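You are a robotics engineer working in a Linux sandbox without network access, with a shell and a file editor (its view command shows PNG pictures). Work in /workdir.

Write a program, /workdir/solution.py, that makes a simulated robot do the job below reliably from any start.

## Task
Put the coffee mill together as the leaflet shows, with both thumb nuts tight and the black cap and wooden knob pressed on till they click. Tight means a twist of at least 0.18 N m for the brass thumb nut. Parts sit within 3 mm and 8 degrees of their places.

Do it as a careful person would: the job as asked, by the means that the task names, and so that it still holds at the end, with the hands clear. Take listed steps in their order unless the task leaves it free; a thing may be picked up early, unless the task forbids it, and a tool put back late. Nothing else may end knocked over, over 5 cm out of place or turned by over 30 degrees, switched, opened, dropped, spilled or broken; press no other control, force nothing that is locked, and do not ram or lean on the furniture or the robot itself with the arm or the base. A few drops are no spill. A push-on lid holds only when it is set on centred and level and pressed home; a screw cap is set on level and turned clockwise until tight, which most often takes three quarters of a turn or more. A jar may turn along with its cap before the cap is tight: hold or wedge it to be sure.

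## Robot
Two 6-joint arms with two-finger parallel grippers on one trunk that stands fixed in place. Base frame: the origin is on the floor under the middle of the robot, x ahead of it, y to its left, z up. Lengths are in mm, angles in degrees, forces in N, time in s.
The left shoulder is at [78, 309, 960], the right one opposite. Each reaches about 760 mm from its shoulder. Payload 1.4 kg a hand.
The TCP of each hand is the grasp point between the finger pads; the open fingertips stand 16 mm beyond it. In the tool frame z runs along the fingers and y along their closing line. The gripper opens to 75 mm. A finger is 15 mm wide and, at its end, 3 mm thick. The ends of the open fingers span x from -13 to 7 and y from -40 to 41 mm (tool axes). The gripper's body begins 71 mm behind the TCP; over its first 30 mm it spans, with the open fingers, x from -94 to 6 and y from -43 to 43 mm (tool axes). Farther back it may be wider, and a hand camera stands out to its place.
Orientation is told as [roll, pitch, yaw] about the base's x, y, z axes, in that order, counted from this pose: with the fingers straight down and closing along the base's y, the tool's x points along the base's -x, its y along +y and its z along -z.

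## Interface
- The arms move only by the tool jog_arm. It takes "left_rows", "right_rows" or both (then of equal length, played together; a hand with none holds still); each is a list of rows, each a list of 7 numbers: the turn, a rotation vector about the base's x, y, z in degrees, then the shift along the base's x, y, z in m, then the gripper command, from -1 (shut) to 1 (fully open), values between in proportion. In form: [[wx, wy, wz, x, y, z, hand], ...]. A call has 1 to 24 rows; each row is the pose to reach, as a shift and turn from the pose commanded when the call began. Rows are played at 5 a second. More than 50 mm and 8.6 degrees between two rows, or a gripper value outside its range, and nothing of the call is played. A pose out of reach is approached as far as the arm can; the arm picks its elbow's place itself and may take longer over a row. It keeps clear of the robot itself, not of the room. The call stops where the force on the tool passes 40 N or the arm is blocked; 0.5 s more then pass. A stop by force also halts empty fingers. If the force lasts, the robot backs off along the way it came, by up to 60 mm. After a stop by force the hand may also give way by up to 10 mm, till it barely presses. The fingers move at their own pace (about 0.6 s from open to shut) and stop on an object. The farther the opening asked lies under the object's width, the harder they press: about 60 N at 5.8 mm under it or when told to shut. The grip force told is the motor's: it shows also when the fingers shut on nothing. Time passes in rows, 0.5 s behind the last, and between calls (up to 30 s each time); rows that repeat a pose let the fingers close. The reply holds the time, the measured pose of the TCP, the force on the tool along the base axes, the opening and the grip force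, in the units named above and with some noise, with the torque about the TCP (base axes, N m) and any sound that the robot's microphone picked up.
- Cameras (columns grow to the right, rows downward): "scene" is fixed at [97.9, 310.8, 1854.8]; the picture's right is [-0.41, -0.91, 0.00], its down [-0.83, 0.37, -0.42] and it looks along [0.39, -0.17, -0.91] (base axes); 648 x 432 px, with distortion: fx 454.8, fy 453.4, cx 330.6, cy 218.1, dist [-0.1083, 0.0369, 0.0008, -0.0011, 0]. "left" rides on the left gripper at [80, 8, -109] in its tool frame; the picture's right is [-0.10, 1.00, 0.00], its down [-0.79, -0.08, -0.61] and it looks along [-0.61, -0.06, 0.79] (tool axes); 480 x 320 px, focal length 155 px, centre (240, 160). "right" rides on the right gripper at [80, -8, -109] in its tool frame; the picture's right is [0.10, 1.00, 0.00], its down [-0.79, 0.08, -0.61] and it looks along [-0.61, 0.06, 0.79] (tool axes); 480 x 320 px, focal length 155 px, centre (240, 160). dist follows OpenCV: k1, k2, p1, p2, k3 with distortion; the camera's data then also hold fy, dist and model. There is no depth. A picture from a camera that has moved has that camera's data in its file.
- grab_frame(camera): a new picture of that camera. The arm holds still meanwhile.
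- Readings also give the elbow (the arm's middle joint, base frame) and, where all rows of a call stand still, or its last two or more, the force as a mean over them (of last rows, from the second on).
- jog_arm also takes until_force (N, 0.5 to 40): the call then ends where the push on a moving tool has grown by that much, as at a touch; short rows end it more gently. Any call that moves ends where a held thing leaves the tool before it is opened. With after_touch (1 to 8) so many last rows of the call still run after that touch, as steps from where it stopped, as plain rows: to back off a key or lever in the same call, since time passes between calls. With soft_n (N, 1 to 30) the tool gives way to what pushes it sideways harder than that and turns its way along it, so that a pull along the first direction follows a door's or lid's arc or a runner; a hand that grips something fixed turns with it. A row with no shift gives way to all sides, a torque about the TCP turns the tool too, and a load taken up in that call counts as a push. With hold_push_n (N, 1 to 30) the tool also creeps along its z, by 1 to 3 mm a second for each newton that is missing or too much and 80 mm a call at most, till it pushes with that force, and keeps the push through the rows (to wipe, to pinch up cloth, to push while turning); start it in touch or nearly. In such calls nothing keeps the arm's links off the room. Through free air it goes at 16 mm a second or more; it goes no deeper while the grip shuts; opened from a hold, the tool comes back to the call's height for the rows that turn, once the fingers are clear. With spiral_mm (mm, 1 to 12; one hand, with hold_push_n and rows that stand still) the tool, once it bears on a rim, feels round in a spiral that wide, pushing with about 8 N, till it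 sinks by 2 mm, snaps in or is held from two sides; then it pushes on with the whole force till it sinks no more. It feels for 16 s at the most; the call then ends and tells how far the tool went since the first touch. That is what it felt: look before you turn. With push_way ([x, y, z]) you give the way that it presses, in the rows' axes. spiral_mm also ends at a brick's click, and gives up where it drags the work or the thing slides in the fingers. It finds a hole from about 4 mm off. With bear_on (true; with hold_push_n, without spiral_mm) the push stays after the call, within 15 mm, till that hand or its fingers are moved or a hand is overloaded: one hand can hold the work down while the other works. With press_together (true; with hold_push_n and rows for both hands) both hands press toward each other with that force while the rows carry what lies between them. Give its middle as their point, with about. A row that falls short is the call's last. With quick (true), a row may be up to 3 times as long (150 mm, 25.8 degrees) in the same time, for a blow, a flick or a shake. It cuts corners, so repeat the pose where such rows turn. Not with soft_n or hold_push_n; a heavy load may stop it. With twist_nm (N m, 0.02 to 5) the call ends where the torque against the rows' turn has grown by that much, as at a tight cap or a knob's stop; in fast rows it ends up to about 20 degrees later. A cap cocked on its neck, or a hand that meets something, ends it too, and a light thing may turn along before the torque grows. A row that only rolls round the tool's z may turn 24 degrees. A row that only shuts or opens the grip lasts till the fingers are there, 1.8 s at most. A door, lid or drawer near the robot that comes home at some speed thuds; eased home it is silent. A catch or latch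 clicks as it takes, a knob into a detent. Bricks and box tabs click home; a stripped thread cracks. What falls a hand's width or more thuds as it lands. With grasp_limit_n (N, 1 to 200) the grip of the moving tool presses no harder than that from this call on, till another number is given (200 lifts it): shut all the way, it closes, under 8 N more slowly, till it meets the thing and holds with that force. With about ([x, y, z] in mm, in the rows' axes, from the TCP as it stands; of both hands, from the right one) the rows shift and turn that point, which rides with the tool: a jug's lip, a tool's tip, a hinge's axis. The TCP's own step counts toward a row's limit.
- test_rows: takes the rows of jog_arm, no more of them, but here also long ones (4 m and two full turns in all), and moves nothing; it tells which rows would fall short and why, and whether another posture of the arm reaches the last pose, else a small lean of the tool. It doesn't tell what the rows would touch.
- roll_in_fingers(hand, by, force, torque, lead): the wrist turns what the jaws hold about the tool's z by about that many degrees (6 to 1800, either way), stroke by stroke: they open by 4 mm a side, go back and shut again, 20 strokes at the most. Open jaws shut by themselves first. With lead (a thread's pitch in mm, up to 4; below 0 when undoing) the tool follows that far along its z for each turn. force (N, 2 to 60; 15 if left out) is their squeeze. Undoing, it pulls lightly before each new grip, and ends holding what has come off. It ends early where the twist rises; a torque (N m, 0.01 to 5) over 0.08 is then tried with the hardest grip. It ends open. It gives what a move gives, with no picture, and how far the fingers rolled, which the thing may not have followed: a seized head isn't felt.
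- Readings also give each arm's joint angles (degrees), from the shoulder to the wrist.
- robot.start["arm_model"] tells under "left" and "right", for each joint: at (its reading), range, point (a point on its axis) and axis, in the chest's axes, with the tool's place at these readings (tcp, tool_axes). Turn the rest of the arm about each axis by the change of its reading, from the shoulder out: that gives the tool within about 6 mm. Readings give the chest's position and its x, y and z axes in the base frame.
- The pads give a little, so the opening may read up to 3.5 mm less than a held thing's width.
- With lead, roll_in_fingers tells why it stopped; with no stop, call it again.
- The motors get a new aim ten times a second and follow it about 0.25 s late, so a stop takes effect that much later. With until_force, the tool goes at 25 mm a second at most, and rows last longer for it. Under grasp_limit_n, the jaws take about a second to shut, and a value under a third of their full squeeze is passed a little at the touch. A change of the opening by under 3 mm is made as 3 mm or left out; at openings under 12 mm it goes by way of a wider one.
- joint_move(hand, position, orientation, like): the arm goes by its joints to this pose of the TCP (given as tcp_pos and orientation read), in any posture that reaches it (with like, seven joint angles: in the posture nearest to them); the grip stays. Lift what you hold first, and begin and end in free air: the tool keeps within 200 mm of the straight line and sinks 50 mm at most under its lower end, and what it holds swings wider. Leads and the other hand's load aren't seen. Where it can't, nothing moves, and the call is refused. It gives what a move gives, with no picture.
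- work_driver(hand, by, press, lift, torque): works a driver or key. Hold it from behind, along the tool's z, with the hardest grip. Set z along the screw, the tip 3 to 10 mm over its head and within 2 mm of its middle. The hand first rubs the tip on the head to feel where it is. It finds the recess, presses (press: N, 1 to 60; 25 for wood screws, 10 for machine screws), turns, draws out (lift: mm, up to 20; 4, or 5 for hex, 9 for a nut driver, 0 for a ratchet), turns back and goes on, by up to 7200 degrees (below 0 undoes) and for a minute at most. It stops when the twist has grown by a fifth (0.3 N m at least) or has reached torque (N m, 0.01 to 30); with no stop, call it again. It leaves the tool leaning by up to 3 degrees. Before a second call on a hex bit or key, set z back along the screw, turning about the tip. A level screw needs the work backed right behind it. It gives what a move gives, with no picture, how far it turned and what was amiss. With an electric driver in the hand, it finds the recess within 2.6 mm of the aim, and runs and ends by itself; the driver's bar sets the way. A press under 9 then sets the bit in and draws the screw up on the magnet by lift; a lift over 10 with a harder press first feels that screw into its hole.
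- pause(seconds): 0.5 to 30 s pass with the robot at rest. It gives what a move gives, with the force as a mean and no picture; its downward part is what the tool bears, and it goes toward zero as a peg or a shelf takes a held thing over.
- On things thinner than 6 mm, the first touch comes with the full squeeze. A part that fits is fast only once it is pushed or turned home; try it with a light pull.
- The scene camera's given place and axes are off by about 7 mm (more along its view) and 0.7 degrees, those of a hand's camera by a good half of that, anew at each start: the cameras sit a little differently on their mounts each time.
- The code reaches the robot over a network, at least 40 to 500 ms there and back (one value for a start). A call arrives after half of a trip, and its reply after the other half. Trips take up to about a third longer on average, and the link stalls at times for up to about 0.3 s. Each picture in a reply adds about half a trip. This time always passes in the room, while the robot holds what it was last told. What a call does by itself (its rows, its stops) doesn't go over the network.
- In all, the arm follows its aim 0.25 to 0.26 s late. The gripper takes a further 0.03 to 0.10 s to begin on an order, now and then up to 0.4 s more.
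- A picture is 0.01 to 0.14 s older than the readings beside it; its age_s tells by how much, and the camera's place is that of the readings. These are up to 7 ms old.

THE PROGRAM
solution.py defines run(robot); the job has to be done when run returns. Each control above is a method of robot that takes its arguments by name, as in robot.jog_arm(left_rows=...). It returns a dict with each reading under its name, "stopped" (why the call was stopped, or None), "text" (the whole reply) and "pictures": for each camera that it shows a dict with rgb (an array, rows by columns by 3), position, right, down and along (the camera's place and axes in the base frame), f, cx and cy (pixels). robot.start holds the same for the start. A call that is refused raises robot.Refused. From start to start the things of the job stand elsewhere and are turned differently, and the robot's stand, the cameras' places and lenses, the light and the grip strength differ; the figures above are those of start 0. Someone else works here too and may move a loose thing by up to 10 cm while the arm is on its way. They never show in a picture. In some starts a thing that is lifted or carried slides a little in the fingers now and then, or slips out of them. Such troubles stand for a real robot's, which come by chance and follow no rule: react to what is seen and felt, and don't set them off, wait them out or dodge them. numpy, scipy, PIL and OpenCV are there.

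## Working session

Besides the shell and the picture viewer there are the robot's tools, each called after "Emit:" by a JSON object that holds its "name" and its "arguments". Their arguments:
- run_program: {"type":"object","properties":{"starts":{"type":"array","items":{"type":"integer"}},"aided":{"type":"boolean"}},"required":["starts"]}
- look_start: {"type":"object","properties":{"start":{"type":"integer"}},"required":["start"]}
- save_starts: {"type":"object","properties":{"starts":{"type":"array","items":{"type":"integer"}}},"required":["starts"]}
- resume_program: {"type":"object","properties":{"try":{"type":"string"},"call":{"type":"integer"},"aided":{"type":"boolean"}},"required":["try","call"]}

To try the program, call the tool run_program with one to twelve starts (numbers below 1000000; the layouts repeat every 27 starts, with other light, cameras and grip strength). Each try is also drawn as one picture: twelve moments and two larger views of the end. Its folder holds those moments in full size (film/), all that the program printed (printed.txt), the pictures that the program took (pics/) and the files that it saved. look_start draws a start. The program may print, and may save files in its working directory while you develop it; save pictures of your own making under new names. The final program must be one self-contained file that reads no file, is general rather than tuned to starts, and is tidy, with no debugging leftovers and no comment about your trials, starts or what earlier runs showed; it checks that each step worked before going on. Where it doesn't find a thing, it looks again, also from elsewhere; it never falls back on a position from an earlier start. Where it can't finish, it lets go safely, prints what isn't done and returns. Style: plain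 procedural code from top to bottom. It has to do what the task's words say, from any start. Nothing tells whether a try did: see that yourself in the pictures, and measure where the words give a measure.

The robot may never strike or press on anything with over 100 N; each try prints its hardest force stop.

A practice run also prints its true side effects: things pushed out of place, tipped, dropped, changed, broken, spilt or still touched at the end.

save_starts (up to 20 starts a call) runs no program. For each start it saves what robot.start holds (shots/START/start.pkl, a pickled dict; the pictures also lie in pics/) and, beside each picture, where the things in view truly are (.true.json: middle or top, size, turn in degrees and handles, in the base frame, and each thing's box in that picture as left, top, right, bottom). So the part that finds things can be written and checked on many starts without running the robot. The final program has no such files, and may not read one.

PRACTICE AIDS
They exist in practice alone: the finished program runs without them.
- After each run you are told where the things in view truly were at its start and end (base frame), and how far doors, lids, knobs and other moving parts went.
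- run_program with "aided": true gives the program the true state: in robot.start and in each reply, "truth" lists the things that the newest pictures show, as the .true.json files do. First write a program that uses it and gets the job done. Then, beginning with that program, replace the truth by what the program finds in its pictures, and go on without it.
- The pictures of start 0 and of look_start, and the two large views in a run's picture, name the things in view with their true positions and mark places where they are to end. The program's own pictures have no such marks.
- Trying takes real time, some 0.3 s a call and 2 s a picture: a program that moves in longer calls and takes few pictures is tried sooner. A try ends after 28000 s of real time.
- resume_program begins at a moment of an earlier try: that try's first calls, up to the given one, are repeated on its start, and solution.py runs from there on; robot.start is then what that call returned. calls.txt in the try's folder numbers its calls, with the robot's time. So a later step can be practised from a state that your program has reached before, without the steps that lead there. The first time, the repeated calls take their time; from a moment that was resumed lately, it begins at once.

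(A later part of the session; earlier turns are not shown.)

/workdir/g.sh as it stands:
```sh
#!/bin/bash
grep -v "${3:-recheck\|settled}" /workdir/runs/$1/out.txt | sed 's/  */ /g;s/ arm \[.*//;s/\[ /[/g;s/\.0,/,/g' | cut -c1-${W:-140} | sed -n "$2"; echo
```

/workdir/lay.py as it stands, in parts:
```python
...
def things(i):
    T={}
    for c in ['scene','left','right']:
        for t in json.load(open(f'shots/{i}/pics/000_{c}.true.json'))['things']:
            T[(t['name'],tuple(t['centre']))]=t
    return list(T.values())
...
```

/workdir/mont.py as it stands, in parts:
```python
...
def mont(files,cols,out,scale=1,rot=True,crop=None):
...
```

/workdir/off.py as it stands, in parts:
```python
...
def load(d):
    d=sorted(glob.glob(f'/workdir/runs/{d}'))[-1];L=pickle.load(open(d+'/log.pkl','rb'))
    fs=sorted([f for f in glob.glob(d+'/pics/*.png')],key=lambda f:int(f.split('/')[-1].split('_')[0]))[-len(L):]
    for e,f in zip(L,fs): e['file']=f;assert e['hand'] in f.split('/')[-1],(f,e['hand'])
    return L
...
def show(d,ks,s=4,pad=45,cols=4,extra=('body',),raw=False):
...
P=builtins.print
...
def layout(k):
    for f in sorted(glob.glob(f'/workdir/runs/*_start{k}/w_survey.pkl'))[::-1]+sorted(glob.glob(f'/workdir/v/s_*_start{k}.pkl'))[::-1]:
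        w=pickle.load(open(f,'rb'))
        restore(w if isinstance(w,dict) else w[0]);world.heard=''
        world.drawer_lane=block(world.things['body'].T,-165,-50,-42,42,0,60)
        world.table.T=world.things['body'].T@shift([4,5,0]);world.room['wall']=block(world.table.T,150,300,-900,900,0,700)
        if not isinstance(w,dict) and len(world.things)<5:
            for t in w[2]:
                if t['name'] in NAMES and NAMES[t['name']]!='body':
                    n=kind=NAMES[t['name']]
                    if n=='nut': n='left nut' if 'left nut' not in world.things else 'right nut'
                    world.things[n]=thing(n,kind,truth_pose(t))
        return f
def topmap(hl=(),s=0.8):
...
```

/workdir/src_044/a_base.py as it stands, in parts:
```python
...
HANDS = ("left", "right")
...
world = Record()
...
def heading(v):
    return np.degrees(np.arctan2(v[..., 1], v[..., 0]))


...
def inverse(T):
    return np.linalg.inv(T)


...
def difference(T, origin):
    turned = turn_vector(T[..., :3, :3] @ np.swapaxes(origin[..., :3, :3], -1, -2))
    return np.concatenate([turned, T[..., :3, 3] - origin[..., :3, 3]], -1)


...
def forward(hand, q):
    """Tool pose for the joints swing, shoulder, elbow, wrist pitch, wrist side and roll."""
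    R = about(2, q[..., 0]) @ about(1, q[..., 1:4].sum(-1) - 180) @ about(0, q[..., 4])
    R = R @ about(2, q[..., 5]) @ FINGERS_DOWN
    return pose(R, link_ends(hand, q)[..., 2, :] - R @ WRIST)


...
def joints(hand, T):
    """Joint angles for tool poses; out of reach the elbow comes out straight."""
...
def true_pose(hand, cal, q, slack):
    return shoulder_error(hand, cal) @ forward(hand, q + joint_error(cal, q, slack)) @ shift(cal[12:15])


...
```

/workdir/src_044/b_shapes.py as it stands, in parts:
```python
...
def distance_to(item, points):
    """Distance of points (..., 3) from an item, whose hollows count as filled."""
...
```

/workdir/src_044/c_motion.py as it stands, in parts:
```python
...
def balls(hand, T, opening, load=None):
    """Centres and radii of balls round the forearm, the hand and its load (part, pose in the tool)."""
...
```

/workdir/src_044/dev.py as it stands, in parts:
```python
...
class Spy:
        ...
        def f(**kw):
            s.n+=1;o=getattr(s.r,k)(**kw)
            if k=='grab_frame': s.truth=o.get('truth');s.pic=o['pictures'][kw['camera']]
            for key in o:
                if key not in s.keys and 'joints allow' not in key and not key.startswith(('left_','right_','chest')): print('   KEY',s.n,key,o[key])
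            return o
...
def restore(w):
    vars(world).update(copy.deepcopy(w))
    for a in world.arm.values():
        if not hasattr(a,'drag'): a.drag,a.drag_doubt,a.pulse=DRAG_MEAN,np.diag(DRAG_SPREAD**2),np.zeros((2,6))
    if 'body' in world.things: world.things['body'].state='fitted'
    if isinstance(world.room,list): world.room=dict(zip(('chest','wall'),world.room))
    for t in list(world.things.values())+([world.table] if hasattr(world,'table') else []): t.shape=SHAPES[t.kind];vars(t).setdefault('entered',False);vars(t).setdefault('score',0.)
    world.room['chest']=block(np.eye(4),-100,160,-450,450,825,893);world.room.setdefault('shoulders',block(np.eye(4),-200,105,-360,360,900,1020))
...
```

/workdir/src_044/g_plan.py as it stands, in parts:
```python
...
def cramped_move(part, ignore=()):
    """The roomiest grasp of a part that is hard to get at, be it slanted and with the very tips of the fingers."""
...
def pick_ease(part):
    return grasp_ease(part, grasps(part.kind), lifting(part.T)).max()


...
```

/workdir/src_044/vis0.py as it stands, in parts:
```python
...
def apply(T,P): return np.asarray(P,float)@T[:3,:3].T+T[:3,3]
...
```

```bash
cd /workdir && grep -n "KEY\|MARK\|TROUBLE" runs/044_start33/out.txt | cut -c1-210 | head -20; cat > /tmp/a.py <<'EOF'
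exec(open('/workdir/off.py').read())
for s in (33,30,37,44):
  F=pickle.load(open(f'runs/044_start{s}/forces.pkl','rb'))
  for h in HANDS:
    G=[f for f in F if f[0]==h];n=np.array([f[1] for f in G]);d=np.array([difference(forward(h,f[2]),forward(h,f[3])) for f in G]);r=np.array([f[2][5]-f[3][5] for f in G])
    P(s,h,' '.join('%d:%.1f'%(n[k],np.median(r[k:k+14])) for k in range(0,len(n),max(14,len(n)//22))))
EOF
python /tmp/a.py
```

```text
1:MARK survey 60
3:MARK clear 60
44:MARK drawer 158
51:   KEY 179 stopped in row 6 (right hand) the held thing left the tool; the commanded pose is now the measured one
53: TROUBLE at 180 ['install', 'set_on', 'fetch', 'pick', 'glide', 'follow', 'play', 'play'] [[([434.0, -50.0, 749.0], 147.0, 0, 0.0)]]
86:MARK ring 258
122:MARK spindl 379
129:   KEY 392 stopped in row 7 (right hand) the held thing left the tool; the commanded pose is now the measured one
131: TROUBLE at 393 ['install', 'set_on', 'fetch', 'pick', 'glide', 'follow', 'play', 'play'] [[([556.0, -430.0, 763.0], -86.0, 0, 0.0)]]
186:MARK hopper 499
207: TROUBLE at 541 ['install', 'set_on', 'lower'] [[([555.0, 102.0, 882.0], -35.0, 2, 132.0), ([462.0, -438.0, 749.0], -151.0, 0, 0.0)]]
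238: TROUBLE at 602 ['install', 'set_on', 'lower'] [[([553.0, 104.0, 876.0], -27.0, 2, 126.0), ([462.0, -438.0, 749.0], -151.0, 0, 0.0)]]
262: TROUBLE at 652 ['install', 'set_on', 'lower'] [[([552.0, 105.0, 875.0], -16.0, 2, 125.0), ([462.0, -438.0, 749.0], -151.0, 0, 0.0)]]
326:   KEY 764 left hand out of reach, approached as far as the arm can row 1 (row 1: joint 4 at its end (1 is at the shoulder); short by 5.0 mm and 1.0 degrees)
360:MARK leftn 1096
401:MARK right 1423
499:   KEY 1540 stopped in row 4 (left hand) the force on the tool passed its limit at 40 N (the readings are from after the stop); the commanded pose is now the measured one
504: TROUBLE at 1549 ['install'] [[([541.0, 26.0, 854.0], -13.0, 3, 104.0)]]
522: TROUBLE at 1584 ['install'] [[([541.0, 26.0, 854.0], -13.0, 3, 104.0)]]
540: TROUBLE at 1619 ['install'] [[([541.0, 26.0, 854.0], -13.0, 2, 104.0)]]
33 left 3:0.1 120:-0.1 279:0.7 333:0.5 432:1.7 564:2.2 638:2.1 720:2.4 804:0.0 846:0.0 887:-0.0 929:-0.1 970:-0.0 1010:-0.9 1050:-0.1 1090:-0.5 1482:0.0 1542:-0.0 1591:0.0 1635:0.0 1679:0.0 1728:0.0 1772:0.1
33 right 4:0.2 72:0.0 161:-0.0 195:-0.0 228:0.0 381:-0.0 425:-0.0 478:0.0 635:0.0 1117:-0.0 1160:-0.0 1181:0.0 1202:-0.0 1223:-0.0 1244:-0.0 1265:0.0 1286:0.0 1307:-1.1 1327:-1.1 1348:-0.9 1368:-0.8 1388:-0.8 1409:-1.3
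30 left 3:-0.0 113:-0.0 235:-0.1 300:0.0 409:0.0 449:-0.0 478:-0.0 508:-0.0 538:-0.0 568:-0.0 598:-0.1 628:-0.0 657:-1.5 686:-1.4 714:-1.2 743:-1.3 771:-0.0 1097:-0.0 1207:0.0 1267:-0.1 1316:0.1 1379:-0.8 1648:0.1
30 right 5:0.5 87:-0.0 164:0.3 203:0.0 352:0.1 800:0.0 844:-0.0 872:-0.0 899:-0.0 927:0.0 955:-1.5 981:-1.4 1007:-1.4 1034:-0.0 1154:0.0 1185:-0.0 1442:-0.0 1482:-0.1 1518:0.0 1563:0.3 1624:0.0 1671:-0.0 1708:-0.2
37 left 4:0.1 259:-0.0 326:-0.1 467:0.0 537:-0.1 604:-0.0 651:0.0 691:-0.0 730:-0.0 770:-0.0 808:-1.0 846:-0.9 1088:-0.2 1463:-0.2 1528:-0.2 1579:-0.3 1626:-0.5 1681:-0.7 1730:0.0 1772:-0.2 1830:0.1 2039:-0.0 2171:-0.0
37 right 5:-0.1 102:0.0 148:0.0 192:0.0 240:-0.0 458:1.0 918:0.9 1006:0.8 1069:0.0 1128:0.0 1174:0.0 1206:0.0 1238:0.0 1270:0.0 1302:-1.4 1332:-1.1 1363:-1.4 1393:-1.1 1424:0.0 1911:0.1 1968:0.3 2012:-0.3 2121:-0.0
44 left 4:-0.3 121:0.0 165:-0.0 273:-0.1 340:0.0 419:-0.1 483:0.1 525:0.1 584:0.0 638:-0.1 676:-0.1 714:-0.0 753:-0.1 791:-0.1 829:-1.3 1198:0.1 1256:-0.1 1297:0.0 1357:-0.0 1434:0.0 1498:0.2 1544:0.2 1616:0.0
44 right 5:-0.4 91:-0.0 194:-0.5 259:-0.1 861:0.0 891:0.0 915:-0.0 945:-0.1 967:0.0 988:0.0 1009:0.0 1030:0.0 1052:-1.1 1072:-1.0 1092:-1.1 1113:-1.1 1133:-1.3 1153:-0.3 1446:0.0 1647:-0.0 1682:0.0 1721:-0.0 1743:-0.1
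```

```bash
cd /workdir && W=170 ./g.sh 044_start37 '/MARK spindl/,/MARK hopper/p' 'settled\|in hand\|aim\|stroke\|lower\|watch\|sink\|^Trouble' | head -40;  W=170 ./g.sh 044_start37 '/plan spindle/,/MARK spindl/p' 'settled\|in hand\|aim\|stroke\|watch\|^Trouble\|recheck' | tail -9; W=170 ./g.sh 044_start52 '1,/MARK drawer/p' 'settled\|in hand\|aim\|stroke\|lower\|watch\|sink\|^Trouble\|line' | head -22
```

```text
MARK spindl 302
 plan hopper left True 0.82 0.97 0.85 w 27 [40. 27. 130. -19. -6. -6.]
 recheck 0.61 313 [-0.16 1.33 0.95 0.03]
 recheck 0.62 339 [0.12 -0.18 -0.34 0.48]
 recheck 0.65 334 [0.2 -0.18 0.1 -0. ]
 width 26.5 52.1
 KEY 322 heard thud
 KEY 322 stopped in row 7 (left hand) the held thing left the tool; the commanded pose is now the measured one
 TROUBLE at 323 ['install', 'set_on', 'travel', 'follow', 'play', 'play'] [[([395, 548, 795.0], 0, 1, 30.0)]]
 FOUND hopper [371.03 554.84 740.45] [365.61 538.78 910.77]
 plan hopper left True 0.72 0.89 0.85 w 27 [48. 28. 126. -5. -30. -39.]
 recheck 0.27 302 [4.52 -0.15 -9.97 0.3 ]
 recheck 0.19 331 [1.82 8.41 -2.66 -0.46]
 TROUBLE at 347 ['install', 'set_on', 'fetch', 'pick', 'recheck'] [[([375, 537, 767.0], -2, 9, -2.0)]]
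 FOUND hopper [368.38 542.15 740.6 ] [370.89 544.87 740.75]
 plan hopper left True 0.81 0.96 0.85 w 27 [40. 23. 137. -22. -6. -7.]
 recheck 0.27 315 [-1.62 4.33 5.69 -0.21]
 recheck 0.31 334 [0.19 8.6 -5.91 -0.69]
 recheck 0.20 345 [-0.58 -1.45 2.53 0.63]
 TROUBLE at 373 ['install', 'set_on', 'fetch', 'pick', 'recheck'] [[([378, 538, 767.0], -2, 9, -2.0)]]
 FOUND hopper [370.68 542.43 740.51] [381.31 541.93 739.69]
 plan hopper left True 0.82 0.97 0.85 w 27 [39. 24. 137. -22. -5. -5.]
 recheck 0.29 305 [4.45 4.67 1.61 0.45]
 recheck 0.23 344 [0.27 -1.75 3.47 -0.47]
 TROUBLE at 396 ['install', 'set_on', 'fetch', 'pick', 'recheck'] [[([378, 537, 767.0], -2, 9, -2.0)]]
 FOUND hopper [370.93 544.16 740.53] [375.35 544.04 740.96]
 plan hopper left True 0.82 0.97 0.85 w 27 [39. 24. 137. -22. -3. -4.]
 recheck 0.27 301 [1.58 6.16 2.22 -0.69]
 recheck 0.23 349 [-0.16 -1.46 2.66 -0.04]
 TROUBLE at 420 ['install', 'set_on', 'fetch', 'pick', 'recheck'] [[([378, 537, 767.0], -2, 9, -2.0)]]
 FOUND hopper [372.01 547.41 740.26] [377.1 546.37 739.84]
 plan hopper left True 0.82 0.98 0.85 w 27 [39. 24. 136. -22. -1. -1.]
 recheck 0.28 306 [0.14 3.26 0.03 -0.14]
 recheck 0.22 348 [-0.86 -0.32 1. -0.11]
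 TROUBLE at 446 ['install', 'set_on', 'fetch', 'pick', 'recheck'] [[([378, 537, 767.0], -2, 9, -2.0)]]
 FOUND hopper [369.8 544.8 740.67] [375.27 547.45 740.12]
 plan hopper left True 0.80 0.95 0.85 w 27 [41. 24. 136. -21. -10. -11.]
 recheck 0.27 303 [2.26 5.97 2.39 -0.38]
 recheck 0.30 335 [0.79 7.11 -5.44 -0.45]
 recheck 0.39 339 [-0.65 -4.76 -0.18 0.09]
 sink 289 0 [0.51 0.3 1.34] [-0.11 0.02 -0.04]
 sink 290 0 [0.31 0.28 -2.15] [-0.08 0.07 -0.04]
 enter 292 [0.23 0.05 -0. -0.1 0.04 -8.48] [([503, 26, 872.0], 98, 0, 66.0)]
 lower 292 [0.23 0.05 -0. -0.1 0.04 5.02] 0.83
 lower 295 [0.16 -0.03 -0. 0.17 -0.19 -1.03] 0.82
 seated 297 [0.15 -0.05 -0. 0.19 -0.21 -0.03] [([503, 26, 866.0], 98, 0, 60.0)]
 INSPECT spindle 0.54 192 0.0 [-0.15 0.03 -0.05] [([503, 26, 866.0], 98, 0, 60.0)]
MARK spindl 302

MARK survey 64
lid 1.20 hopper 0.84 drawer 0.72 crank 1.06 dial 1.07 ring 1.07 knob 0.84 spindle 1.01 cap 1.07 left nu 1.17 right n 1.13 bush 1.00
 away lid left 0.28 0.98 0.98 w 29
 recheck 0.76 122 [0.01 0.52 -1.01 0.11]
 recheck 0.73 143 [-0.04 0.22 -0.09 0.08]
 recheck 0.67 158 [-0.04 0.21 0.45 -0.04]
 width 28.8 52.6
 down [0.36 -0.18 0.2 -0.61 1.97 1.13]
MARK clear 82
 plan drawer right True 0.82 0.95 0.84 w 10 [10. 50. 82. 13. -3. -4.]
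 recheck 0.54 284 [-0.09 1.64 -1.4 0.45]
 recheck 0.09 315 [0.95 -7.41 -0.55 0.18]
 TROUBLE at 87 ['install', 'start_drawer', 'fetch', 'pick', 'recheck'] [[([515, -233, 761.0], -178, 0, 0.0)]]
 FOUND drawer [525.94 -241.04 739.55] [605.24 -247.85 740.04]
 plan drawer right True 0.82 0.95 0.84 w 10 [14. 37. 107. 2. -6. -9.]
 recheck 0.54 291 [0.28 1.75 -0.27 0.5 ]
 recheck 0.48 298 [0.05 0.16 -0. -0.01]
 recheck 0.45 282 [-0. 0.26 0.02 0.46]
 width 9.9 52.6
 drawer 158 [-0.7 -0.84 0.41 -74.71 -6.46 12.54]
 drawer 164 [0.06 0.31 -0.37 -51.78 -3.9 10.48]
 path right 0.9340759921208024 [55.32 72.24 38.2 40.1 -13.1 8.14]
```

```bash
cd /workdir && W=150 ./g.sh 044_start30 '/MARK dial/,/MARK crank/p' 'settled\|in hand\|aim\|stroke\|watch\|^Trouble\|recheck' | head -40;  W=150 ./g.sh 044_start30 '/MARK cap/,$p' 'settled\|in hand [0-9]\|stroke\|^Trouble\|recheck' | head -48
```

```text
MARK dial 1335
 plan crank left True 0.79 0.98 0.96 w 23 [-49. 50. 83. 40. 18. 66.]
 width 22.0 53.1
 lower 1355 [1.63 1.1 0.42 -2.28 2.93 13.87] 1.37
 lower 1358 [-0.2 -0.18 -0.25 0.74 -1.92 9.57] 1.65
 lower 1361 [-0.1 0.08 -0.26 -0.39 -1.66 -0.06] 1.63
 sink 1371 0 [-0.09 -0.24 1.33] [0.05 -0.12 0.12]
 sink 1372 0 [-0.1 -0.05 0.98] [0.1 -0.06 0.02]
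 enter 1374 [0.15 -0. 0.07 -0.23 -0.86 -3.54] [([424, 99, 943.0], -90, 1, 188.0)]
 lower 1374 [0.15 -0. 0.07 -0.23 -0.86 1.96] 1.63
 flats 1387 40 20 50 [0.23 -0.37 0.5 -0.83 -1.48 -5.5 ]
 lower 1387 [0.23 -0.37 0.5 -0.83 -1.48 11.5 ] 1.63
 lower 1390 [-0.33 -0.52 0.42 -0.41 -1.92 10.07] 1.63
 lower 1393 [-0.3 -0.56 0.37 -0.29 -2.08 8.66] 1.63
 lower 1396 [-0.62 -0.58 0.4 -0.36 -1.93 7.84] 1.63
 lower 1399 [-0.39 -0.5 0.3 -0.33 -1.79 7.49] 1.63
 lower 1402 [-0.62 -0.66 0.31 -0.27 -1.99 6.92] 1.63
 TROUBLE at 1405 ['install', 'set_on', 'lower'] [[([425, 100, 923.0], -89, 1, 167.0)]]
 INSPECT crank 0.51 141 3.4 [-0.12 -1.45 0.36] [([427, 100, 913.0], -87, 3, 154.0)]
MARK crank 1410

MARK cap 1504
 plan knob right True 0.32 0.72 0.98 w 27 [15. 27. 138. -22. -16. -20.]
 width 26.8 53.7
 watch [-75.51 -32.42 30.14 257.99 31.95 25.18]
 in hand guide 0.61 114 [0.82 -0.07 2.92 -0.72 -0.35 -0.12]
 lower 1531 [0.21 -0.94 -0. -2.55 1.05 17.36] 0.20
 in hand guide 0.62 113 [0.67 -0.48 3.09 -0.81 -0.17 -0.11]
 lower 1534 [0.06 -0.54 0. 0.91 4.05 15.93] 0.23
 in hand guide 0.61 115 [0.48 -0.39 3.03 -0.88 0.27 0.1 ]
 lower 1537 [0.24 -0.6 -0. 0.07 0.19 15.61] 0.19
 in hand guide 0.60 122 [0.37 -0.11 2.95 -0.67 0.2 -0.14]
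 lower 1540 [-0.04 -0.7 0. -0.14 0.88 2.07] 0.13
 aim 1540 [0.75 0.33 0. 0.27 -0.64 -3.57] 1.3
 in hand guide 0.60 124 [0.43 -0.07 2.94 -0.65 0.33 -0.08]
 aim 1544 [1.88 0.16 0.01 -0.43 0.23 1.4 ] 1.1
 in hand guide 0.60 124 [0.49 0.04 3.01 -0.6 0.21 -0.24]
 aim 1556 [1.59 -0.44 0. 0.8 -0.41 -2.16] 2.1
 in hand guide 0.63 116 [0.52 0.17 2.99 -0.55 0.17 -0.19]
 aim 1561 [0.78 -0.33 0. 0.57 -0.13 2.19] 1.3
 in hand guide 0.60 119 [0.58 0.19 2.99 -0.42 0.11 -0.31]
 aim 1568 [1.69 0.33 0.01 -0.68 -0.26 -1.36] 1.6
 in hand guide 0.62 121 [0.58 0.13 3.01 -0.42 0.14 -0.22]
 aim 1572 [1.54 0.21 0.01 0.04 0.35 -0.84] 0.9
 sink 1574 0 [0.7 -1.04 4.72] [0.21 -0.78 -0.02]
 sink 1575 1 [-2.54 0.9 -1.11] [-0.53 0.76 0.15]
 in hand guide 0.56 126 [1.57 1.09 1.51 -0.2 -0.32 0.13]
 enter 1577 [-1.19 0.7 -0. -0.15 1.4 -3.37] [([427, 52, 943.0], 159, 3, 182.0)]
 lower 1577 [-1.19 0.7 -0. -0.15 1.4 16.13] 0.13
 in hand guide 0.59 116 [1.61 0.67 3.32 -0.19 -0.55 -0. ]
 lower 1580 [1.03 -2.1 -0. -0.17 1.34 15.52] 0.15
 in hand guide 0.48 113 [0.74 0.45 4.28 -0.11 -0.88 0.26]
 lower 1583 [0.43 -2. -0. 0.94 1.33 13.15] 0.14
 in hand guide 0.51 110 [1.57 0.83 4.96 -0.13 -0.63 0.06]
 lower 1586 [0.1 -2.09 0. 0.29 1.23 14.34] 0.14
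 in hand guide 0.52 98 [1.31 0.26 7.15 -0.24 -0.29 0.19]
 lower 1589 [0.42 -2.81 -0. 0.69 0.74 14.12] 0.06
 in hand guide 0.51 100 [0.94 0.51 7.03 -0.2 -0.11 0.28]
 TROUBLE at 1592 ['install', 'set_on', 'lower'] [[([437, 53, 943.0], 158, 2, 183.0)]]
 KEY 1594 heard thud, thud
 in hand guide 0.54 157 [0.69 -0.53 6.73 -0.28 0.49 0.29]
 TROUBLE at 1597 ['install', 'is_home', 'inspect'] [[([357, -45, 754.0], -29, 90, -6.0)]]
 FOUND knob [340.78 -73.24 753.75] [433.54 43.85 915.45]
 plan knob right False 0.17 0.73 0.98 w 27 [39. 33. 116. 12. 7. 19.]
 width 26.8 53.2
 down [-0.05 -0.1 -0.02 -0.19 0. 1.65]
 plan knob right True 0.81 0.87 0.98 w 27 [-11. 55. 90. 65. -0. 0.]
 width 26.8 52.4
 watch [-34.83 41.68 29.87 135.15 31.5 27.36]
```

```bash
cd /workdir && cat > /tmp/a.py <<'EOF'
exec(open('/workdir/off.py').read())
L=load('044_start30');ks=[k for k,e in enumerate(L) if e['n'] in (1571,1572,1576,1577,1591,1592)]
for k in ks:
    P(k,L[k]['hand'],[(t['name'][-5:],t['centre'],t['yaw'],t['tilt'],t['foot_top_z']) for t in L[k]['truth'] if 'crank' in t['name']])
show(L,ks[0::2]+ks[1::2],s=4,pad=45,cols=3)
EOF
python /tmp/a.py
```

```text
406 right [('crank', [427.0, 101.0, 913.0], -86.0, 3, [895.0, 931.0]), (' knob', [430.0, 53.0, 955.0], 159.0, 2, [935.0, 976.0])]
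407 left [('crank', [427.0, 101.0, 913.0], -86.0, 3, [895.0, 931.0]), (' knob', [430.0, 53.0, 955.0], 159.0, 2, [935.0, 976.0])]
408 right [('crank', [426.0, 99.0, 912.0], -87.0, 5, [892.0, 932.0]), (' knob', [427.0, 52.0, 943.0], 159.0, 3, [922.0, 964.0])]
409 left [('crank', [426.0, 99.0, 912.0], -87.0, 5, [892.0, 932.0]), (' knob', [427.0, 52.0, 943.0], 159.0, 3, [922.0, 964.0])]
418 right [('crank', [431.0, 99.0, 912.0], -82.0, 5, [892.0, 932.0]), (' knob', [437.0, 53.0, 943.0], 158.0, 2, [923.0, 964.0])]
419 left [('crank', [431.0, 99.0, 912.0], -82.0, 5, [892.0, 932.0]), (' knob', [437.0, 53.0, 943.0], 158.0, 2, [923.0, 964.0])]
```

View /workdir/v/a.png

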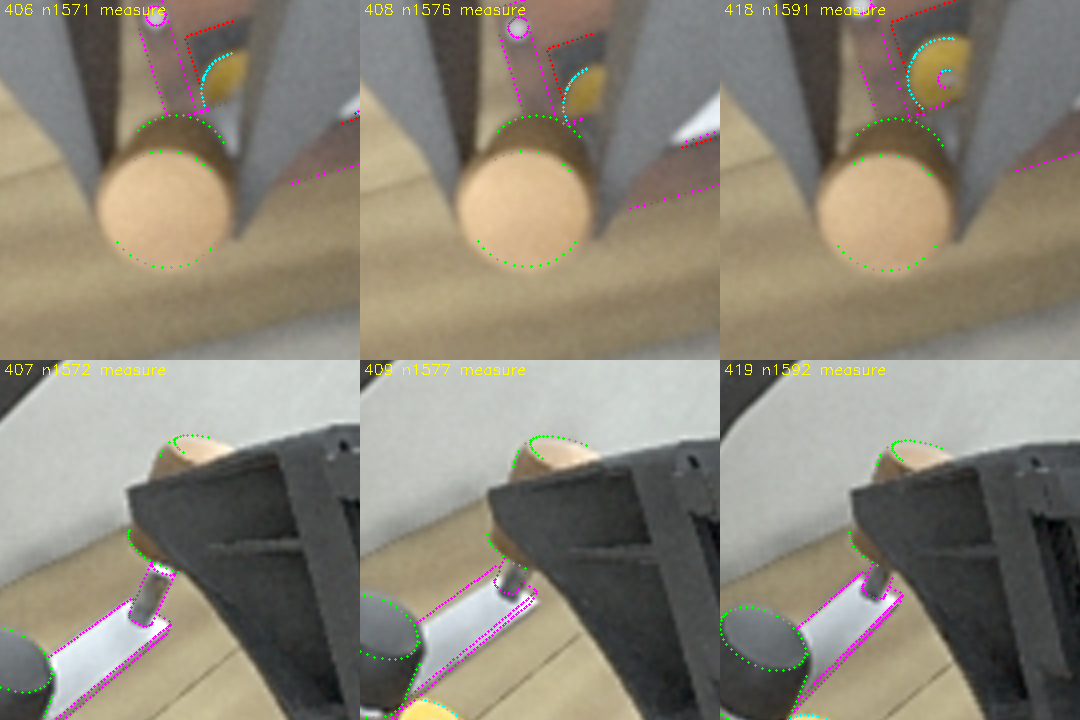

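```bash
cd /workdir && for s in 30 31 37 42 44 52; do echo == $s; W=170 ./g.sh 044_start$s '/MARK cap/,$p' 'settled\|in hand [0-9]\|stroke\|^Trouble\|recheck\|aim\|lower\|guide\|sink\|width\|down\|END\|MARK\|plan' | tail -8 | head -7; done
```

```text
== 30

== 31

== 37

== 42

== 44

== 52
```

```bash
cd /workdir && for s in 30 31 37 42 44 52; do echo == $s; W=170 ./g.sh 044_start$s '/MARK cap/,$p' | grep "enter\|seated\|INSPECT\|pinched\|path" | tail -6; done
```

```text
== 30
 enter 1670 [0.56 0.11 0. 0.17 -1.98 -3.09] [([438, 50, 941.0], 2, 0, 181.0)]
 seated 1680 [2.45 -2.42 -0. -0.23 -1.07 9.5 ] [([443, 53, 929.0], 1, 0, 169.0)]
 INSPECT knob 0.71 118 2.8 [0.49 -1.98 2.5 ] [([443, 51, 923.0], -1, 3, 162.0)]
 path right 0.09454311987930156 [22.57 49.07 112.94 -72. 57.43 -90. ]
 pinched 46.6 52.7 snap [-1.6 0.12 -0.7 -0.19 -0.37 0.05] [1.84 1.06 3.18 0.47 -0.23 -0.28]
 INSPECT knob 0.71 36 2.1 [1.5 -0.6 1.19] [([441, 52, 924.0], 0, 3, 163.0)]
== 31
 enter 1478 [0.53 0.17 -0. -0.71 -0.66 -4.83] [([532, 33, 941.0], -141, 2, 181.0)]
 seated 1483 [2.84 -2.4 0. 1.16 0.17 3.49] [([533, 33, 925.0], -141, 1, 165.0)]
 INSPECT knob 0.67 113 2.8 [0.05 -1.09 3.21] [([533, 33, 925.0], -140, 2, 164.0)]
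 path right 0.4154939241556047 [21.3 53.59 101.51 -65.1 38.7 -90. ]
 pinched 46.7 45.7 snap [-1.04 0.44 -1.07 -0.72 -0.8 -0.09] [1.93 -0.91 -4.49 0.08 -0.11 0.31]
 INSPECT knob 0.67 47 1.9 [0.5 -0.7 0.89] [([534, 33, 923.0], -139, 2, 163.0)]
== 37
 enter 2145 [-0.22 2.02 0. 0.82 -1.21 -9.13] [([500, -72, 937.0], 141, 3, 176.0)]
 seated 2152 [0.28 0.84 0. 0.42 -0.79 2.83] [([499, -71, 925.0], 141, 3, 164.0)]
 INSPECT knob 0.56 45 1.7 [0.48 -1.78 2.74] [([499, -73, 923.0], 141, 3, 162.0)]
 path left 0.38387572031149175 [-56.59 57.57 92.3 -59.86 56.59 -90. ]
 pinched 46.2 52.0 snap [-0.43 0.63 0.64 -0.03 -0.51 0.24] [1.96 -1.25 -5.17 0.12 -0.86 0.12]
 INSPECT knob 0.73 42 2.9 [3.21 -0.64 0.96] [([506, -73, 923.0], 145, 3, 162.0)]
== 42
 enter 1577 [0.19 -0.23 0. -0.28 -0.16 -3.77] [([510, 114, 943.0], -134, 1, 182.0)]
 seated 1585 [-0.25 -0.18 -0. -0.06 -1.01 3.54] [([512, 114, 925.0], -135, 1, 164.0)]
 INSPECT knob 0.66 101 2.9 [0.7 -1.19 2.44] [([512, 113, 924.0], -136, 2, 164.0)]
 path right 0.43306381227505486 [55.09 56.28 95.41 -61.69 -35.09 90. ]
 pinched 46.5 45.8 snap [0.05 0.32 0.91 -0.81 0.46 -0.47] [1.32 -0.24 -0.59 0.11 -0.15 -0.6 ]
 INSPECT knob 0.73 81 2.2 [0.83 -0.3 1.27] [([512, 114, 923.0], -136, 2, 163.0)]
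== 44
 enter 1704 [0.59 -0.51 -0. -0.69 -1.01 -3.79] [([519, 48, 942.0], -152, 2, 181.0)]
 seated 1711 [0.57 -0.43 -0. 0.84 -0.82 3.72] [([520, 49, 926.0], -152, 1, 166.0)]
 INSPECT knob 0.68 107 2.7 [0.08 -0.41 3.05] [([521, 49, 924.0], -153, 2, 164.0)]
 path right 0.41350012223689625 [50.3 54.1 100.19 -64.3 -40.3 90. ]
 pinched 46.5 54.7 snap [-0.03 -0.17 0.03 0.25 0.18 0.13] [1.23 -0.28 -3.75 0.18 -0.23 -0.67]
 INSPECT knob 0.68 43 1.2 [-0.12 -1.12 1.51] [([526, 48, 924.0], -151, 2, 164.0)]
== 52
 enter 1556 [0.37 -0.84 0. -0.82 -0.71 -4.12] [([505, 74, 942.0], -146, 0, 182.0)]
 seated 1561 [0.47 -0.88 0. 0.19 -0.72 4.2 ] [([506, 74, 926.0], -146, 1, 166.0)]
 INSPECT knob 0.68 89 2.3 [0.58 -1.27 2.56] [([506, 73, 925.0], -146, 2, 164.0)]
 path right 0.4276158208565435 [52.6 52.67 103.68 -66.35 -32.6 90. ]
 pinched 46.2 53.2 snap [-0.17 0.27 0.27 -0.49 -0.02 -0.6 ] [1.5 0.05 -2.52 -0.03 -0.07 0.06]
 INSPECT knob 0.73 62 1.6 [1.74 -0.76 0.97] [([510, 74, 924.0], -144, 2, 163.0)]
```

```bash
cd /workdir && cat > /tmp/a.py <<'EOF'
exec(open('/workdir/off.py').read())
ims=[]
for k,hl in ((2,['knob','ring']),(9,['left nut','right nut']),(13,['bush','ring']),(23,['ring']),(5,['bush']),(1,['ring'])):
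    layout(k);m=topmap(hl,0.6)[:300,40:740].copy();cv2.putText(m,str(k),(5,20),0,.7,(0,0,0));ims.append(m)
    B=world.things['body'].T
    for n in hl:
        t=world.things[n];mv=cramped_move(t,[x.name for x in world.things.values() if x.state=='loose'])
        P(k,n,B[:2,3].round(),apply(inverse(B),t.T[:3,3]).round(),'%.2f'%pick_ease(t),getattr(mv,'hand',''),getattr(mv,'info',''),joints(mv.hand,t.T@mv.grasp).round() if mv.merit>-99 else '')
mont(ims,2,'v/a.png',rot=False)
EOF
python /tmp/a.py; W=200 ./g.sh 044_start40 '1,$p' '^Trouble' | head -40;  W=260 ./g.sh 044_start29 '1,$p' '^Trouble' | head -22
```

```text
2 knob [502.  21.] [ 108. -135.   14.] -0.10 right CRAMPED merit -2.5 gap 0.4 room 34 slant 18 rise 2.5 w 27 [11. 62. 73. 10. 46. 59.]
2 ring [502.  21.] [ 85. -11.  -0.] -0.00 left CRAMPED merit 1.0 gap 1.4 room 16 slant -6 rise 0.0 w 4 [-26.  74.  39.  37. -13. -30.]
9 left nut [548.  24.] [-139. -142.   -0.] 0.99 left CRAMPED merit 9.0 gap 14.1 room 32 slant 0 rise 0.0 w 29 [-49.  65.  55.  40. -11. -28.]
9 right nut [548.  24.] [102. -12.  -0.] -0.05 left CRAMPED merit -11.7 gap -8.6 room 7 slant 18 rise 2.5 w 29 [-19.  83.  29.  25. -32. -15.]
13 bush [513. 117.] [99. 12.  0.] -0.08 left CRAMPED merit 0.9 gap 2.9 room 35 slant 0 rise 5.0 w 26 [-18.  64.  56.  33.  12.  22.]
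13 ring [513. 117.] [ 96. -78.   0.] -0.00 right CRAMPED merit 9.0 gap 9.3 room 20 slant 0 rise 0.0 w 4 [25. 78. 42. 12. 29. 23.]
23 ring [578. -11.] [77. 86.  0.] -0.00 left CRAMPED merit -9.0 gap -7.5 room 14 slant -24 rise 0.0 w 4 [-20.  77.  39.  25. -10. -42.]
5 bush [512.  16.] [91. 15. -0.] -0.20 left CRAMPED merit -0.4 gap 1.2 room 6 slant 12 rise 0.0 w 26 [-25.  77.  32.  44.   3.  30.]
1 ring [490.  -5.] [86. 75. -0.] -0.00 left CRAMPED merit 2.2 gap 3.0 room 11 slant -12 rise 0.0 w 4 [-27.  75.  36.  51.  21.  22.]
MARK survey 61
lid 1.09 hopper 0.92 drawer 0.72 crank 1.06 dial 1.07 ring 0.80 knob 0.81 spindle 0.90 cap 0.95 left nu 1.06 right n 0.97 bush 0.92
 away ring right CRAMPED merit 5.9 gap 7.3 room 33 slant -24 rise 0.0 w 4
 recheck 0.47 146 [-0.05 -0.84 -4.02 0.51]
 KEY 65 stopped in row 16 (right hand) the force on the tool passed its limit at 46 N (the readings are from after the stop); the commanded pose is now the measured one
 TROUBLE at 66 ['clear_away', 'move_away', 'pick', 'glide', 'follow', 'play', 'play'] [[([617, 51, 749.0], -39, 0, 0.0)]]
 away ring right CRAMPED merit 8.1 gap 8.8 room 22 slant 12 rise 0.0 w 4
 recheck 0.45 182 [-0.41 2.13 -2.07 0.44]
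 recheck 0.46 127 [4.16 -1.05 -2.46 -0.89]
 recheck 0.47 84 [1.64 2.01 3.08 1.29]
 settled [1.41 -1.28 -0.34 -0.42 -0.43 -0.04]
 width 7.2 53.4
 in hand 0.34 0.44 45 [0. 3.69 -0.01 4.85 -0.19 7.53]
 sink 96 0 [0.52 3.62 17.34] [-0.31 0.43 0.05]
 sink 97 1 [-1.99 0.5 13.98] [1.08 0.78 -0.78]
 sink 98 0 [3.21 4.53 17.92] [-0.85 -0.34 0.34]
 sink 99 1 [-6. -0.93 10.21] [1.1 1.68 -0.77]
 sink 100 0 [0.19 0.53 5.56] [0.23 0.27 -0.05]
 sink 101 0 [-0.38 0.78 -0.94] [0.15 0.28 -0.16]
 down [0.15 0.28 -0.16 -0.38 -0.78 0.06]
 away bush left CRAMPED merit -2.3 gap -1.5 room 47 slant -6 rise 0.0 w 26
 recheck 0.61 52 [0. 0.28 0.69 -0.08]
 recheck 0.65 56 [0.03 0.24 -0.27 -0.58]
 recheck 0.56 58 [7.76 -0.55 0.01 0.67]
 settled [-2.65 -6.89 -3.44 3.17 -3.56 25.81]
 width 0.0 33.7
 TROUBLE at 144 ['clear_away', 'move_away', 'pick'] [[([610, 141, 749.0], 177, 0, 0.0)]]
 FOUND bush [621.85 147.61 739.93] [622.01 147.75 739.98]
 away bush left CRAMPED merit -2.2 gap -1.5 room 47 slant -6 rise 0.0 w 26
 recheck 0.61 53 [0.01 0.79 0.65 0.03]
 recheck 0.61 54 [-5.19 -0.29 -0.49 -0.4 ]
 recheck 0.62 57 [-3.49 0.27 -0.12 -0.21]
 settled [-2.92 -9.08 5.67 5.95 -1.5 25.07]
 width 0.0 40.3
 TROUBLE at 205 ['clear_away', 'move_away', 'pick'] [[([610, 141, 749.0], 177, 0, 0.0)]]
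 FOUND bush [621.97 147.51 739.82] [622.62 147.65 739.35]
 away bush left CRAMPED merit -2.2 gap -1.5 room 47 slant -6 rise 0.0 w 26
 recheck 0.61 53 [0.01 0.13 0.73 0.09]
 recheck 0.61 57 [-0.11 0.08 -0.18 -0.25]
 recheck 0.63 56 [-1.49 -0.19 -0.19 0.01]
MARK survey 59
lid 1.14 hopper 0.92 drawer 0.76 crank 1.05 dial 1.04 ring 0.82 knob 0.98 spindle 0.95 cap 0.92 left nu 1.16 right n 1.11 bush 0.94
 away ring right CRAMPED merit 0.4 gap 0.8 room 3 slant 6 rise 0.0 w 4
 recheck 0.58 98 [-0.02 1.15 -1.84 0.25]
 recheck 0.55 72 [14.47 -0.88 -0.37 0.92]
 KEY 75 the right forearm leant on something, up to 59 N 
 KEY 75 hardest press of base, trunk or arm so far 57 N
 KEY 75 stopped in row 8 (right hand) the arm was blocked (forearm on something outside); the commanded pose is now the measured one
 KEY 76 the right forearm leant on something, up to 26 N 
 KEY 76 hardest press of base, trunk or arm so far 57 N
 TROUBLE at 76 ['clear_away', 'move_away', 'pick', 'glide', 'follow', 'play', 'play'] [[([586, 5, 749.0], 74, 0, 0.0)]]
 away ring right CRAMPED merit 0.9 gap 0.9 room 18 slant 0 rise 0.0 w 4
 KEY 77 hardest press of base, trunk or arm so far 57 N
 KEY 78 the right forearm leant on something, up to 12 N 
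 KEY 78 hardest press of base, trunk or arm so far 57 N
 recheck 0.64 109 [0.03 0.11 2.27 -1.11]
 KEY 80 the right forearm leant on something, up to 5 N 
 KEY 80 hardest press of base, trunk or arm so far 57 N
 KEY 81 hardest press of base, trunk or arm so far 57 N
 KEY 82 hardest press of base, trunk or arm so far 57 N
 KEY 83 hardest press of base, trunk or arm so far 57 N
 KEY 84 hardest press of base, trunk or arm so far 57 N
```

View /workdir/v/a.png

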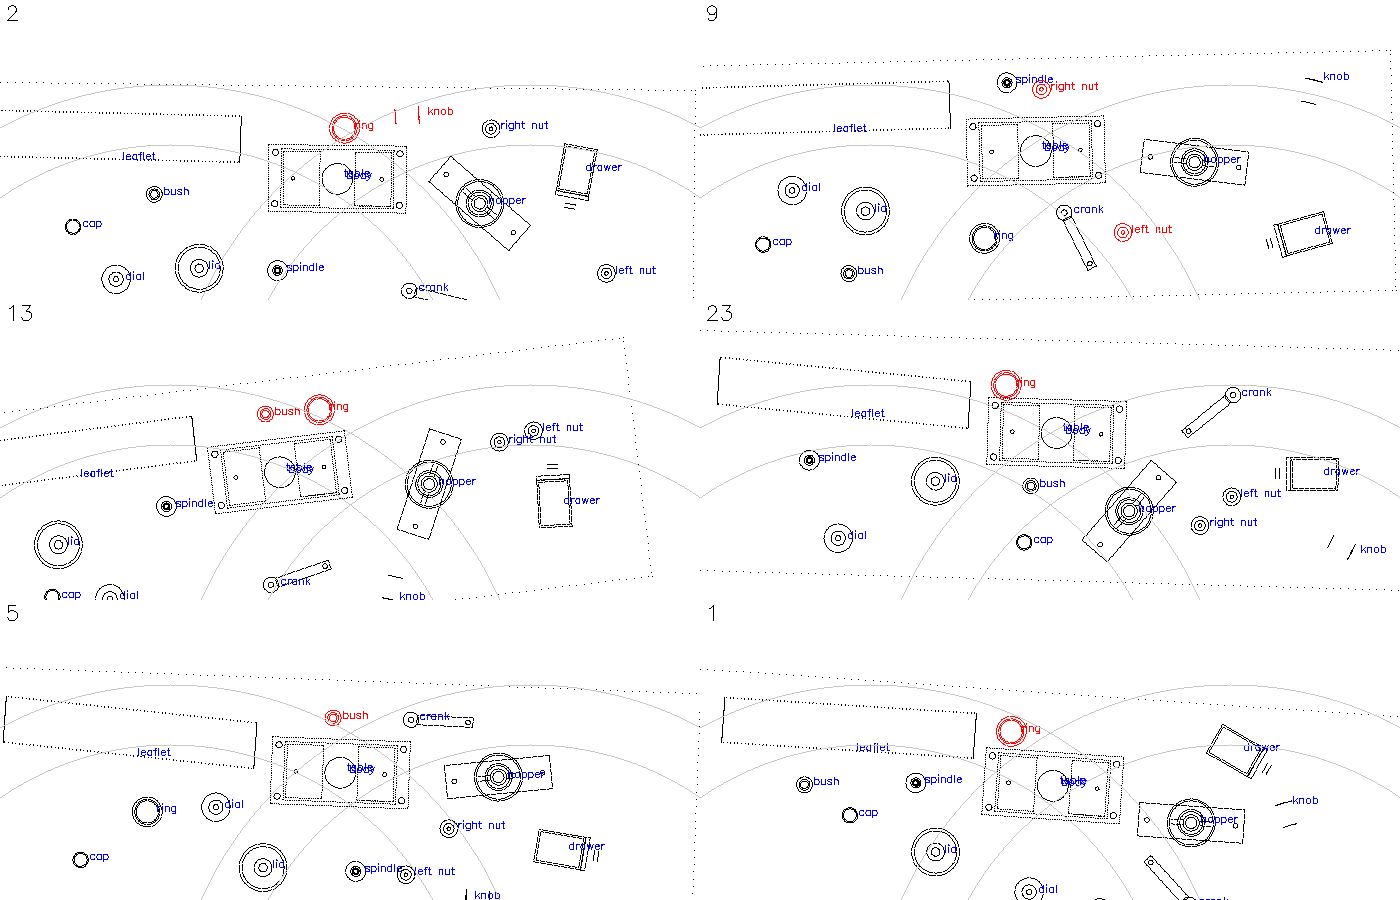

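```bash
cd /workdir && cat > gaps.py <<'EOF'
exec(open('/workdir/off.py').read())
d=sys.argv[1];F=pickle.load(open(f'runs/{d}/forces.pkl','rb'));L=load(d)
def gaps(h,T,o):
    ce,r=balls(h,T,o);s=''
    for n,t in (('body',world.things['body']),('wall',world.room['wall']),('leaf',world.things['leaflet'])):
        g=distance_to(t,ce)-r;s+=' %s '%n+' '.join('%.0f@%s'%(g[k],k-len(r) if k>=len(r)-6 else apply(inverse(T),ce[k]).round().astype(int).tolist()) for k in np.argsort(g)[:2] if g[k]<25)
    return s.replace(', ',',')
for f in F:
    if f[1] in map(int,sys.argv[2:]):
        restore([e for e in L if e['n']<=f[1]][-1]['w']);h=f[0];a=world.arm[h];T=true_pose(h,a.cal,f[3],0);C=true_pose(h,a.cal,f[2],0);B=inverse(world.things['body'].T)
        P(f[1],h,f[3].round(),apply(B,T[:3,3]).round(),(f[2]-f[3]).round(1),f[4],gaps(h,T,a.opening))
P('wall',apply(B@world.table.T,[150,0,0]),heading((B@world.table.T)[:3,0]))
EOF
python gaps.py 044_start40 62 65 66 96 97 99 100 108 110 112 115 120 125 130 135 140 143; python gaps.py 044_start29 62 66 70 73 75 77 78 80 82 85 88; grep "KEY" runs/044_start40/out.txt | grep -v hardest | cut -c1-200 | head
```

```text
66 right [23. 64. 53. 14. 19. -3.] [ 115. -113.  111.] [ 0.1  0.1 -0.1 -0.1 -0.  -0. ] [-4.4, -1.7, 2.5]  body  wall 9@[-89,-38,-76] 9@[-86,-20,-66] leaf 
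96 right [  31.   45.  101.   63.  -57. -117.] [-151. -329.   49.] [ 0.7  1.4 -0.4 -0.3 -0.3 -1.5] [-0.3, -3.3, 4.3]  body  wall  leaf 
97 right [  31.   45.  101.   63.  -55. -117.] [-153. -325.   45.] [ 0.8  1.5 -0.2 -1.  -0.2 -1. ] [-1.0, -3.7, 4.4]  body  wall  leaf 
99 right [  32.   46.  101.   63.  -54. -117.] [-157. -323.   42.] [ 0.4  0.9 -0.2  0.1 -0.1 -0.6] [-1.2, -4.0, 1.8]  body  wall  leaf 
100 right [  31.   47.  101.   61.  -56. -117.] [-151. -326.   37.] [ 0.2  0.8  0.   0.1 -2.2 -1.2] [0.0, -0.7, -0.2]  body  wall  leaf 
108 left [-14.  50.  64.  36. -17. -33.] [ 97.  21. 116.] [-0.3  3.1 -3.3 -0.4 -0.5 -0.9] [-14.0, 4.7, 2.5]  body  wall 1@[-86,40,-66] 6@[-70,40,-62] leaf 
110 left [-14.  55.  69.  26. -19. -34.] [98. 17. 59.] [ 0.   3.1 -1.3 -1.5  0.6 -0.1] [-7.0, 1.0, 4.5]  body 6@[0,-30,-37] 13@[2,-27,-24] wall 7@-5 8@[-86,31,-66] leaf 22@-6
112 left [-14.  55.  71.  23. -17. -33.] [99. 19. 53.] [-0.  -0.2 -1.4  1.5 -0.3 -0.3] [3.7, -0.8, -0.8]  body 3@[0,-30,-37] 7@[-3,-34,-57] wall 9@[-86,31,-66] 10@[-89,38,-76] leaf 22@-6
115 left [-14.  54.  75.  18. -17. -33.] [102.  18.  53.] [ 0.1 -0.2 -1.2  1.  -0.3 -0.2] [4.5, -2.0, -1.2]  body 4@[0,-30,-37] 5@[-3,-34,-57] wall 11@[-86,31,-66] 12@[-89,38,-76] leaf 21@-6
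120 left [-14.  52.  80.  10. -16. -32.] [106.  18.  54.] [-0.1 -0.2 -1.1  1.3 -0.1 -0.1] [3.9, -0.8, -0.7]  body 3@[-3,-34,-57] 6@[0,-30,-37] wall 14@[-86,31,-66] 16@[-89,38,-76] leaf 21@-6
125 left [-13.  55.  71.  23. -19. -34.] [99. 16. 50.] [ 0.   0.4 -0.4 -0.1  0.4 -0. ] [3.9, 0.8, 3.3]  body 2@[0,-30,-37] 4@[-3,-34,-57] wall 8@-5 9@[-86,31,-66] leaf 17@-6
130 left [-14.  54.  76.  14. -18. -33.] [106.  15.  49.] [ 0.1  0.4 -0.7  0.7  0.2 -0.3] [-2.3, 1.3, 3.4]  body 0@[-3,-34,-57] 7@[0,-30,-37] wall 9@[-86,31,-66] 11@[-89,38,-76] leaf 14@-6
135 left [-14.  53.  78.  10. -17. -32.] [109.  14.  49.] [ 0.1  0.3 -0.4  0.   0.1  0. ] [3.3, -0.4, 2.8]  body -0@[-3,-34,-57] 10@[0,-30,-37] wall 10@[-86,31,-66] 12@[-89,38,-76] leaf 14@-6
140 left [-14.  53.  79.   8. -16. -30.] [111.  13.  49.] [ 0.   0.3 -0.2 -0.  -0.   0.1] [-0.6, 0.1, 3.9]  body 0@[-3,-34,-57] 11@[0,-30,-37] wall 9@[-86,31,-66] 11@[-89,38,-76] leaf 16@-6
143 left [-14.  53.  80.   8. -15. -29.] [112.  14.  49.] [ 0.1  0.3 -0.2 -0.  -0.   0.1] [2.2, 0.5, 3.5]  body 0@[-3,-34,-57] 12@[0,-30,-37] wall 8@[-86,31,-66] 11@[-89,38,-76] leaf 18@-6
wall [154.66   8.33  -0.07] 0.007405706183766426
66 right [27. 74. 31. 45. 12. 25.] [ 99. -24.  51.] [-0.  -0.2 -0.6 -0.2  0.1 -0. ] [-1.8, -1.6, -0.7]  body 12@[-3,23,-57] 12@[0,19,-37] wall 5@-5 7@[-89,-38,-76] leaf 
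70 right [27. 74. 33. 43. 12. 25.] [ 98. -25.  47.] [ 0.   0.3 -2.1  0.7  0.  -0.1] [-3.4, -1.3, -1.2]  body 8@[-3,23,-57] 11@[0,19,-37] wall 6@-5 8@[-89,-38,-76] leaf 
73 right [27. 73. 34. 42. 12. 25.] [ 99. -24.  51.] [ 0.  -0.5 -0.2 -0.2  0.1  0. ] [4.4, 2.3, 0.3]  body 11@[-3,23,-57] 13@[0,19,-37] wall 7@-5 7@[-89,-38,-76] leaf 
78 right [25. 71. 24. 53. 17. 21.] [ 96. -29. 110.] [ 0.3  1.6 -0.4 -0.7 -0.1 -0.5] [-7.5, -3.9, -0.2]  body  wall 1@-5 3@[-89,-38,-76] leaf 
80 right [25. 71. 39. 37. 17. 21.] [ 98. -22.  52.] [ 0.3  1.9 -0.  -0.3 -0.4 -0.4] [0.3, -0.5, 0.8]  body 13@[-3,23,-57] 13@[0,19,-37] wall 3@-5 3@[-89,-38,-76] leaf 
82 right [25. 70. 39. 37. 17. 21.] [100. -22.  56.] [ 0.1 -0.3 -0.  -0.  -0.1 -0.1] [5.3, 1.6, 0.3]  body 16@[0,19,-37] 17@[-3,23,-57] wall 2@[-89,-38,-76] 2@-5 leaf 
85 right [25. 70. 39. 37. 17. 20.] [ 99. -21.  56.] [-0.  -0.2 -0.2 -0.1  0.2  0. ] [5.3, 2.6, 0.3]  body 15@[0,19,-37] 16@[-3,23,-57] wall 3@[-89,-38,-76] 3@-5 leaf 
88 right [25. 70. 38. 38. 17. 21.] [100. -22.  59.] [-0.  -0.3  0.1 -0.5  0.1 -0. ] [-0.4, 0.0, -0.3]  body 17@[0,19,-37] 20@[-3,23,-57] wall 2@[-89,-38,-76] 2@-5 leaf 
wall [154.74   8.39  -0.05] 0.04493737645451883
   KEY 65 stopped in row 16 (right hand) the force on the tool passed its limit at 46 N (the readings are from after the stop); the commanded pose is now the measured one
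   KEY 302 stopped in row 9 (left hand) the force on the tool passed its limit at 40 N (the readings are from after the stop); the commanded pose is now the measured one
   KEY 359 right hand out of reach, approached as far as the arm can row 1 (row 1: the arm can't take that pose from this posture; short by 16.0 mm and 1.0 degrees)
```

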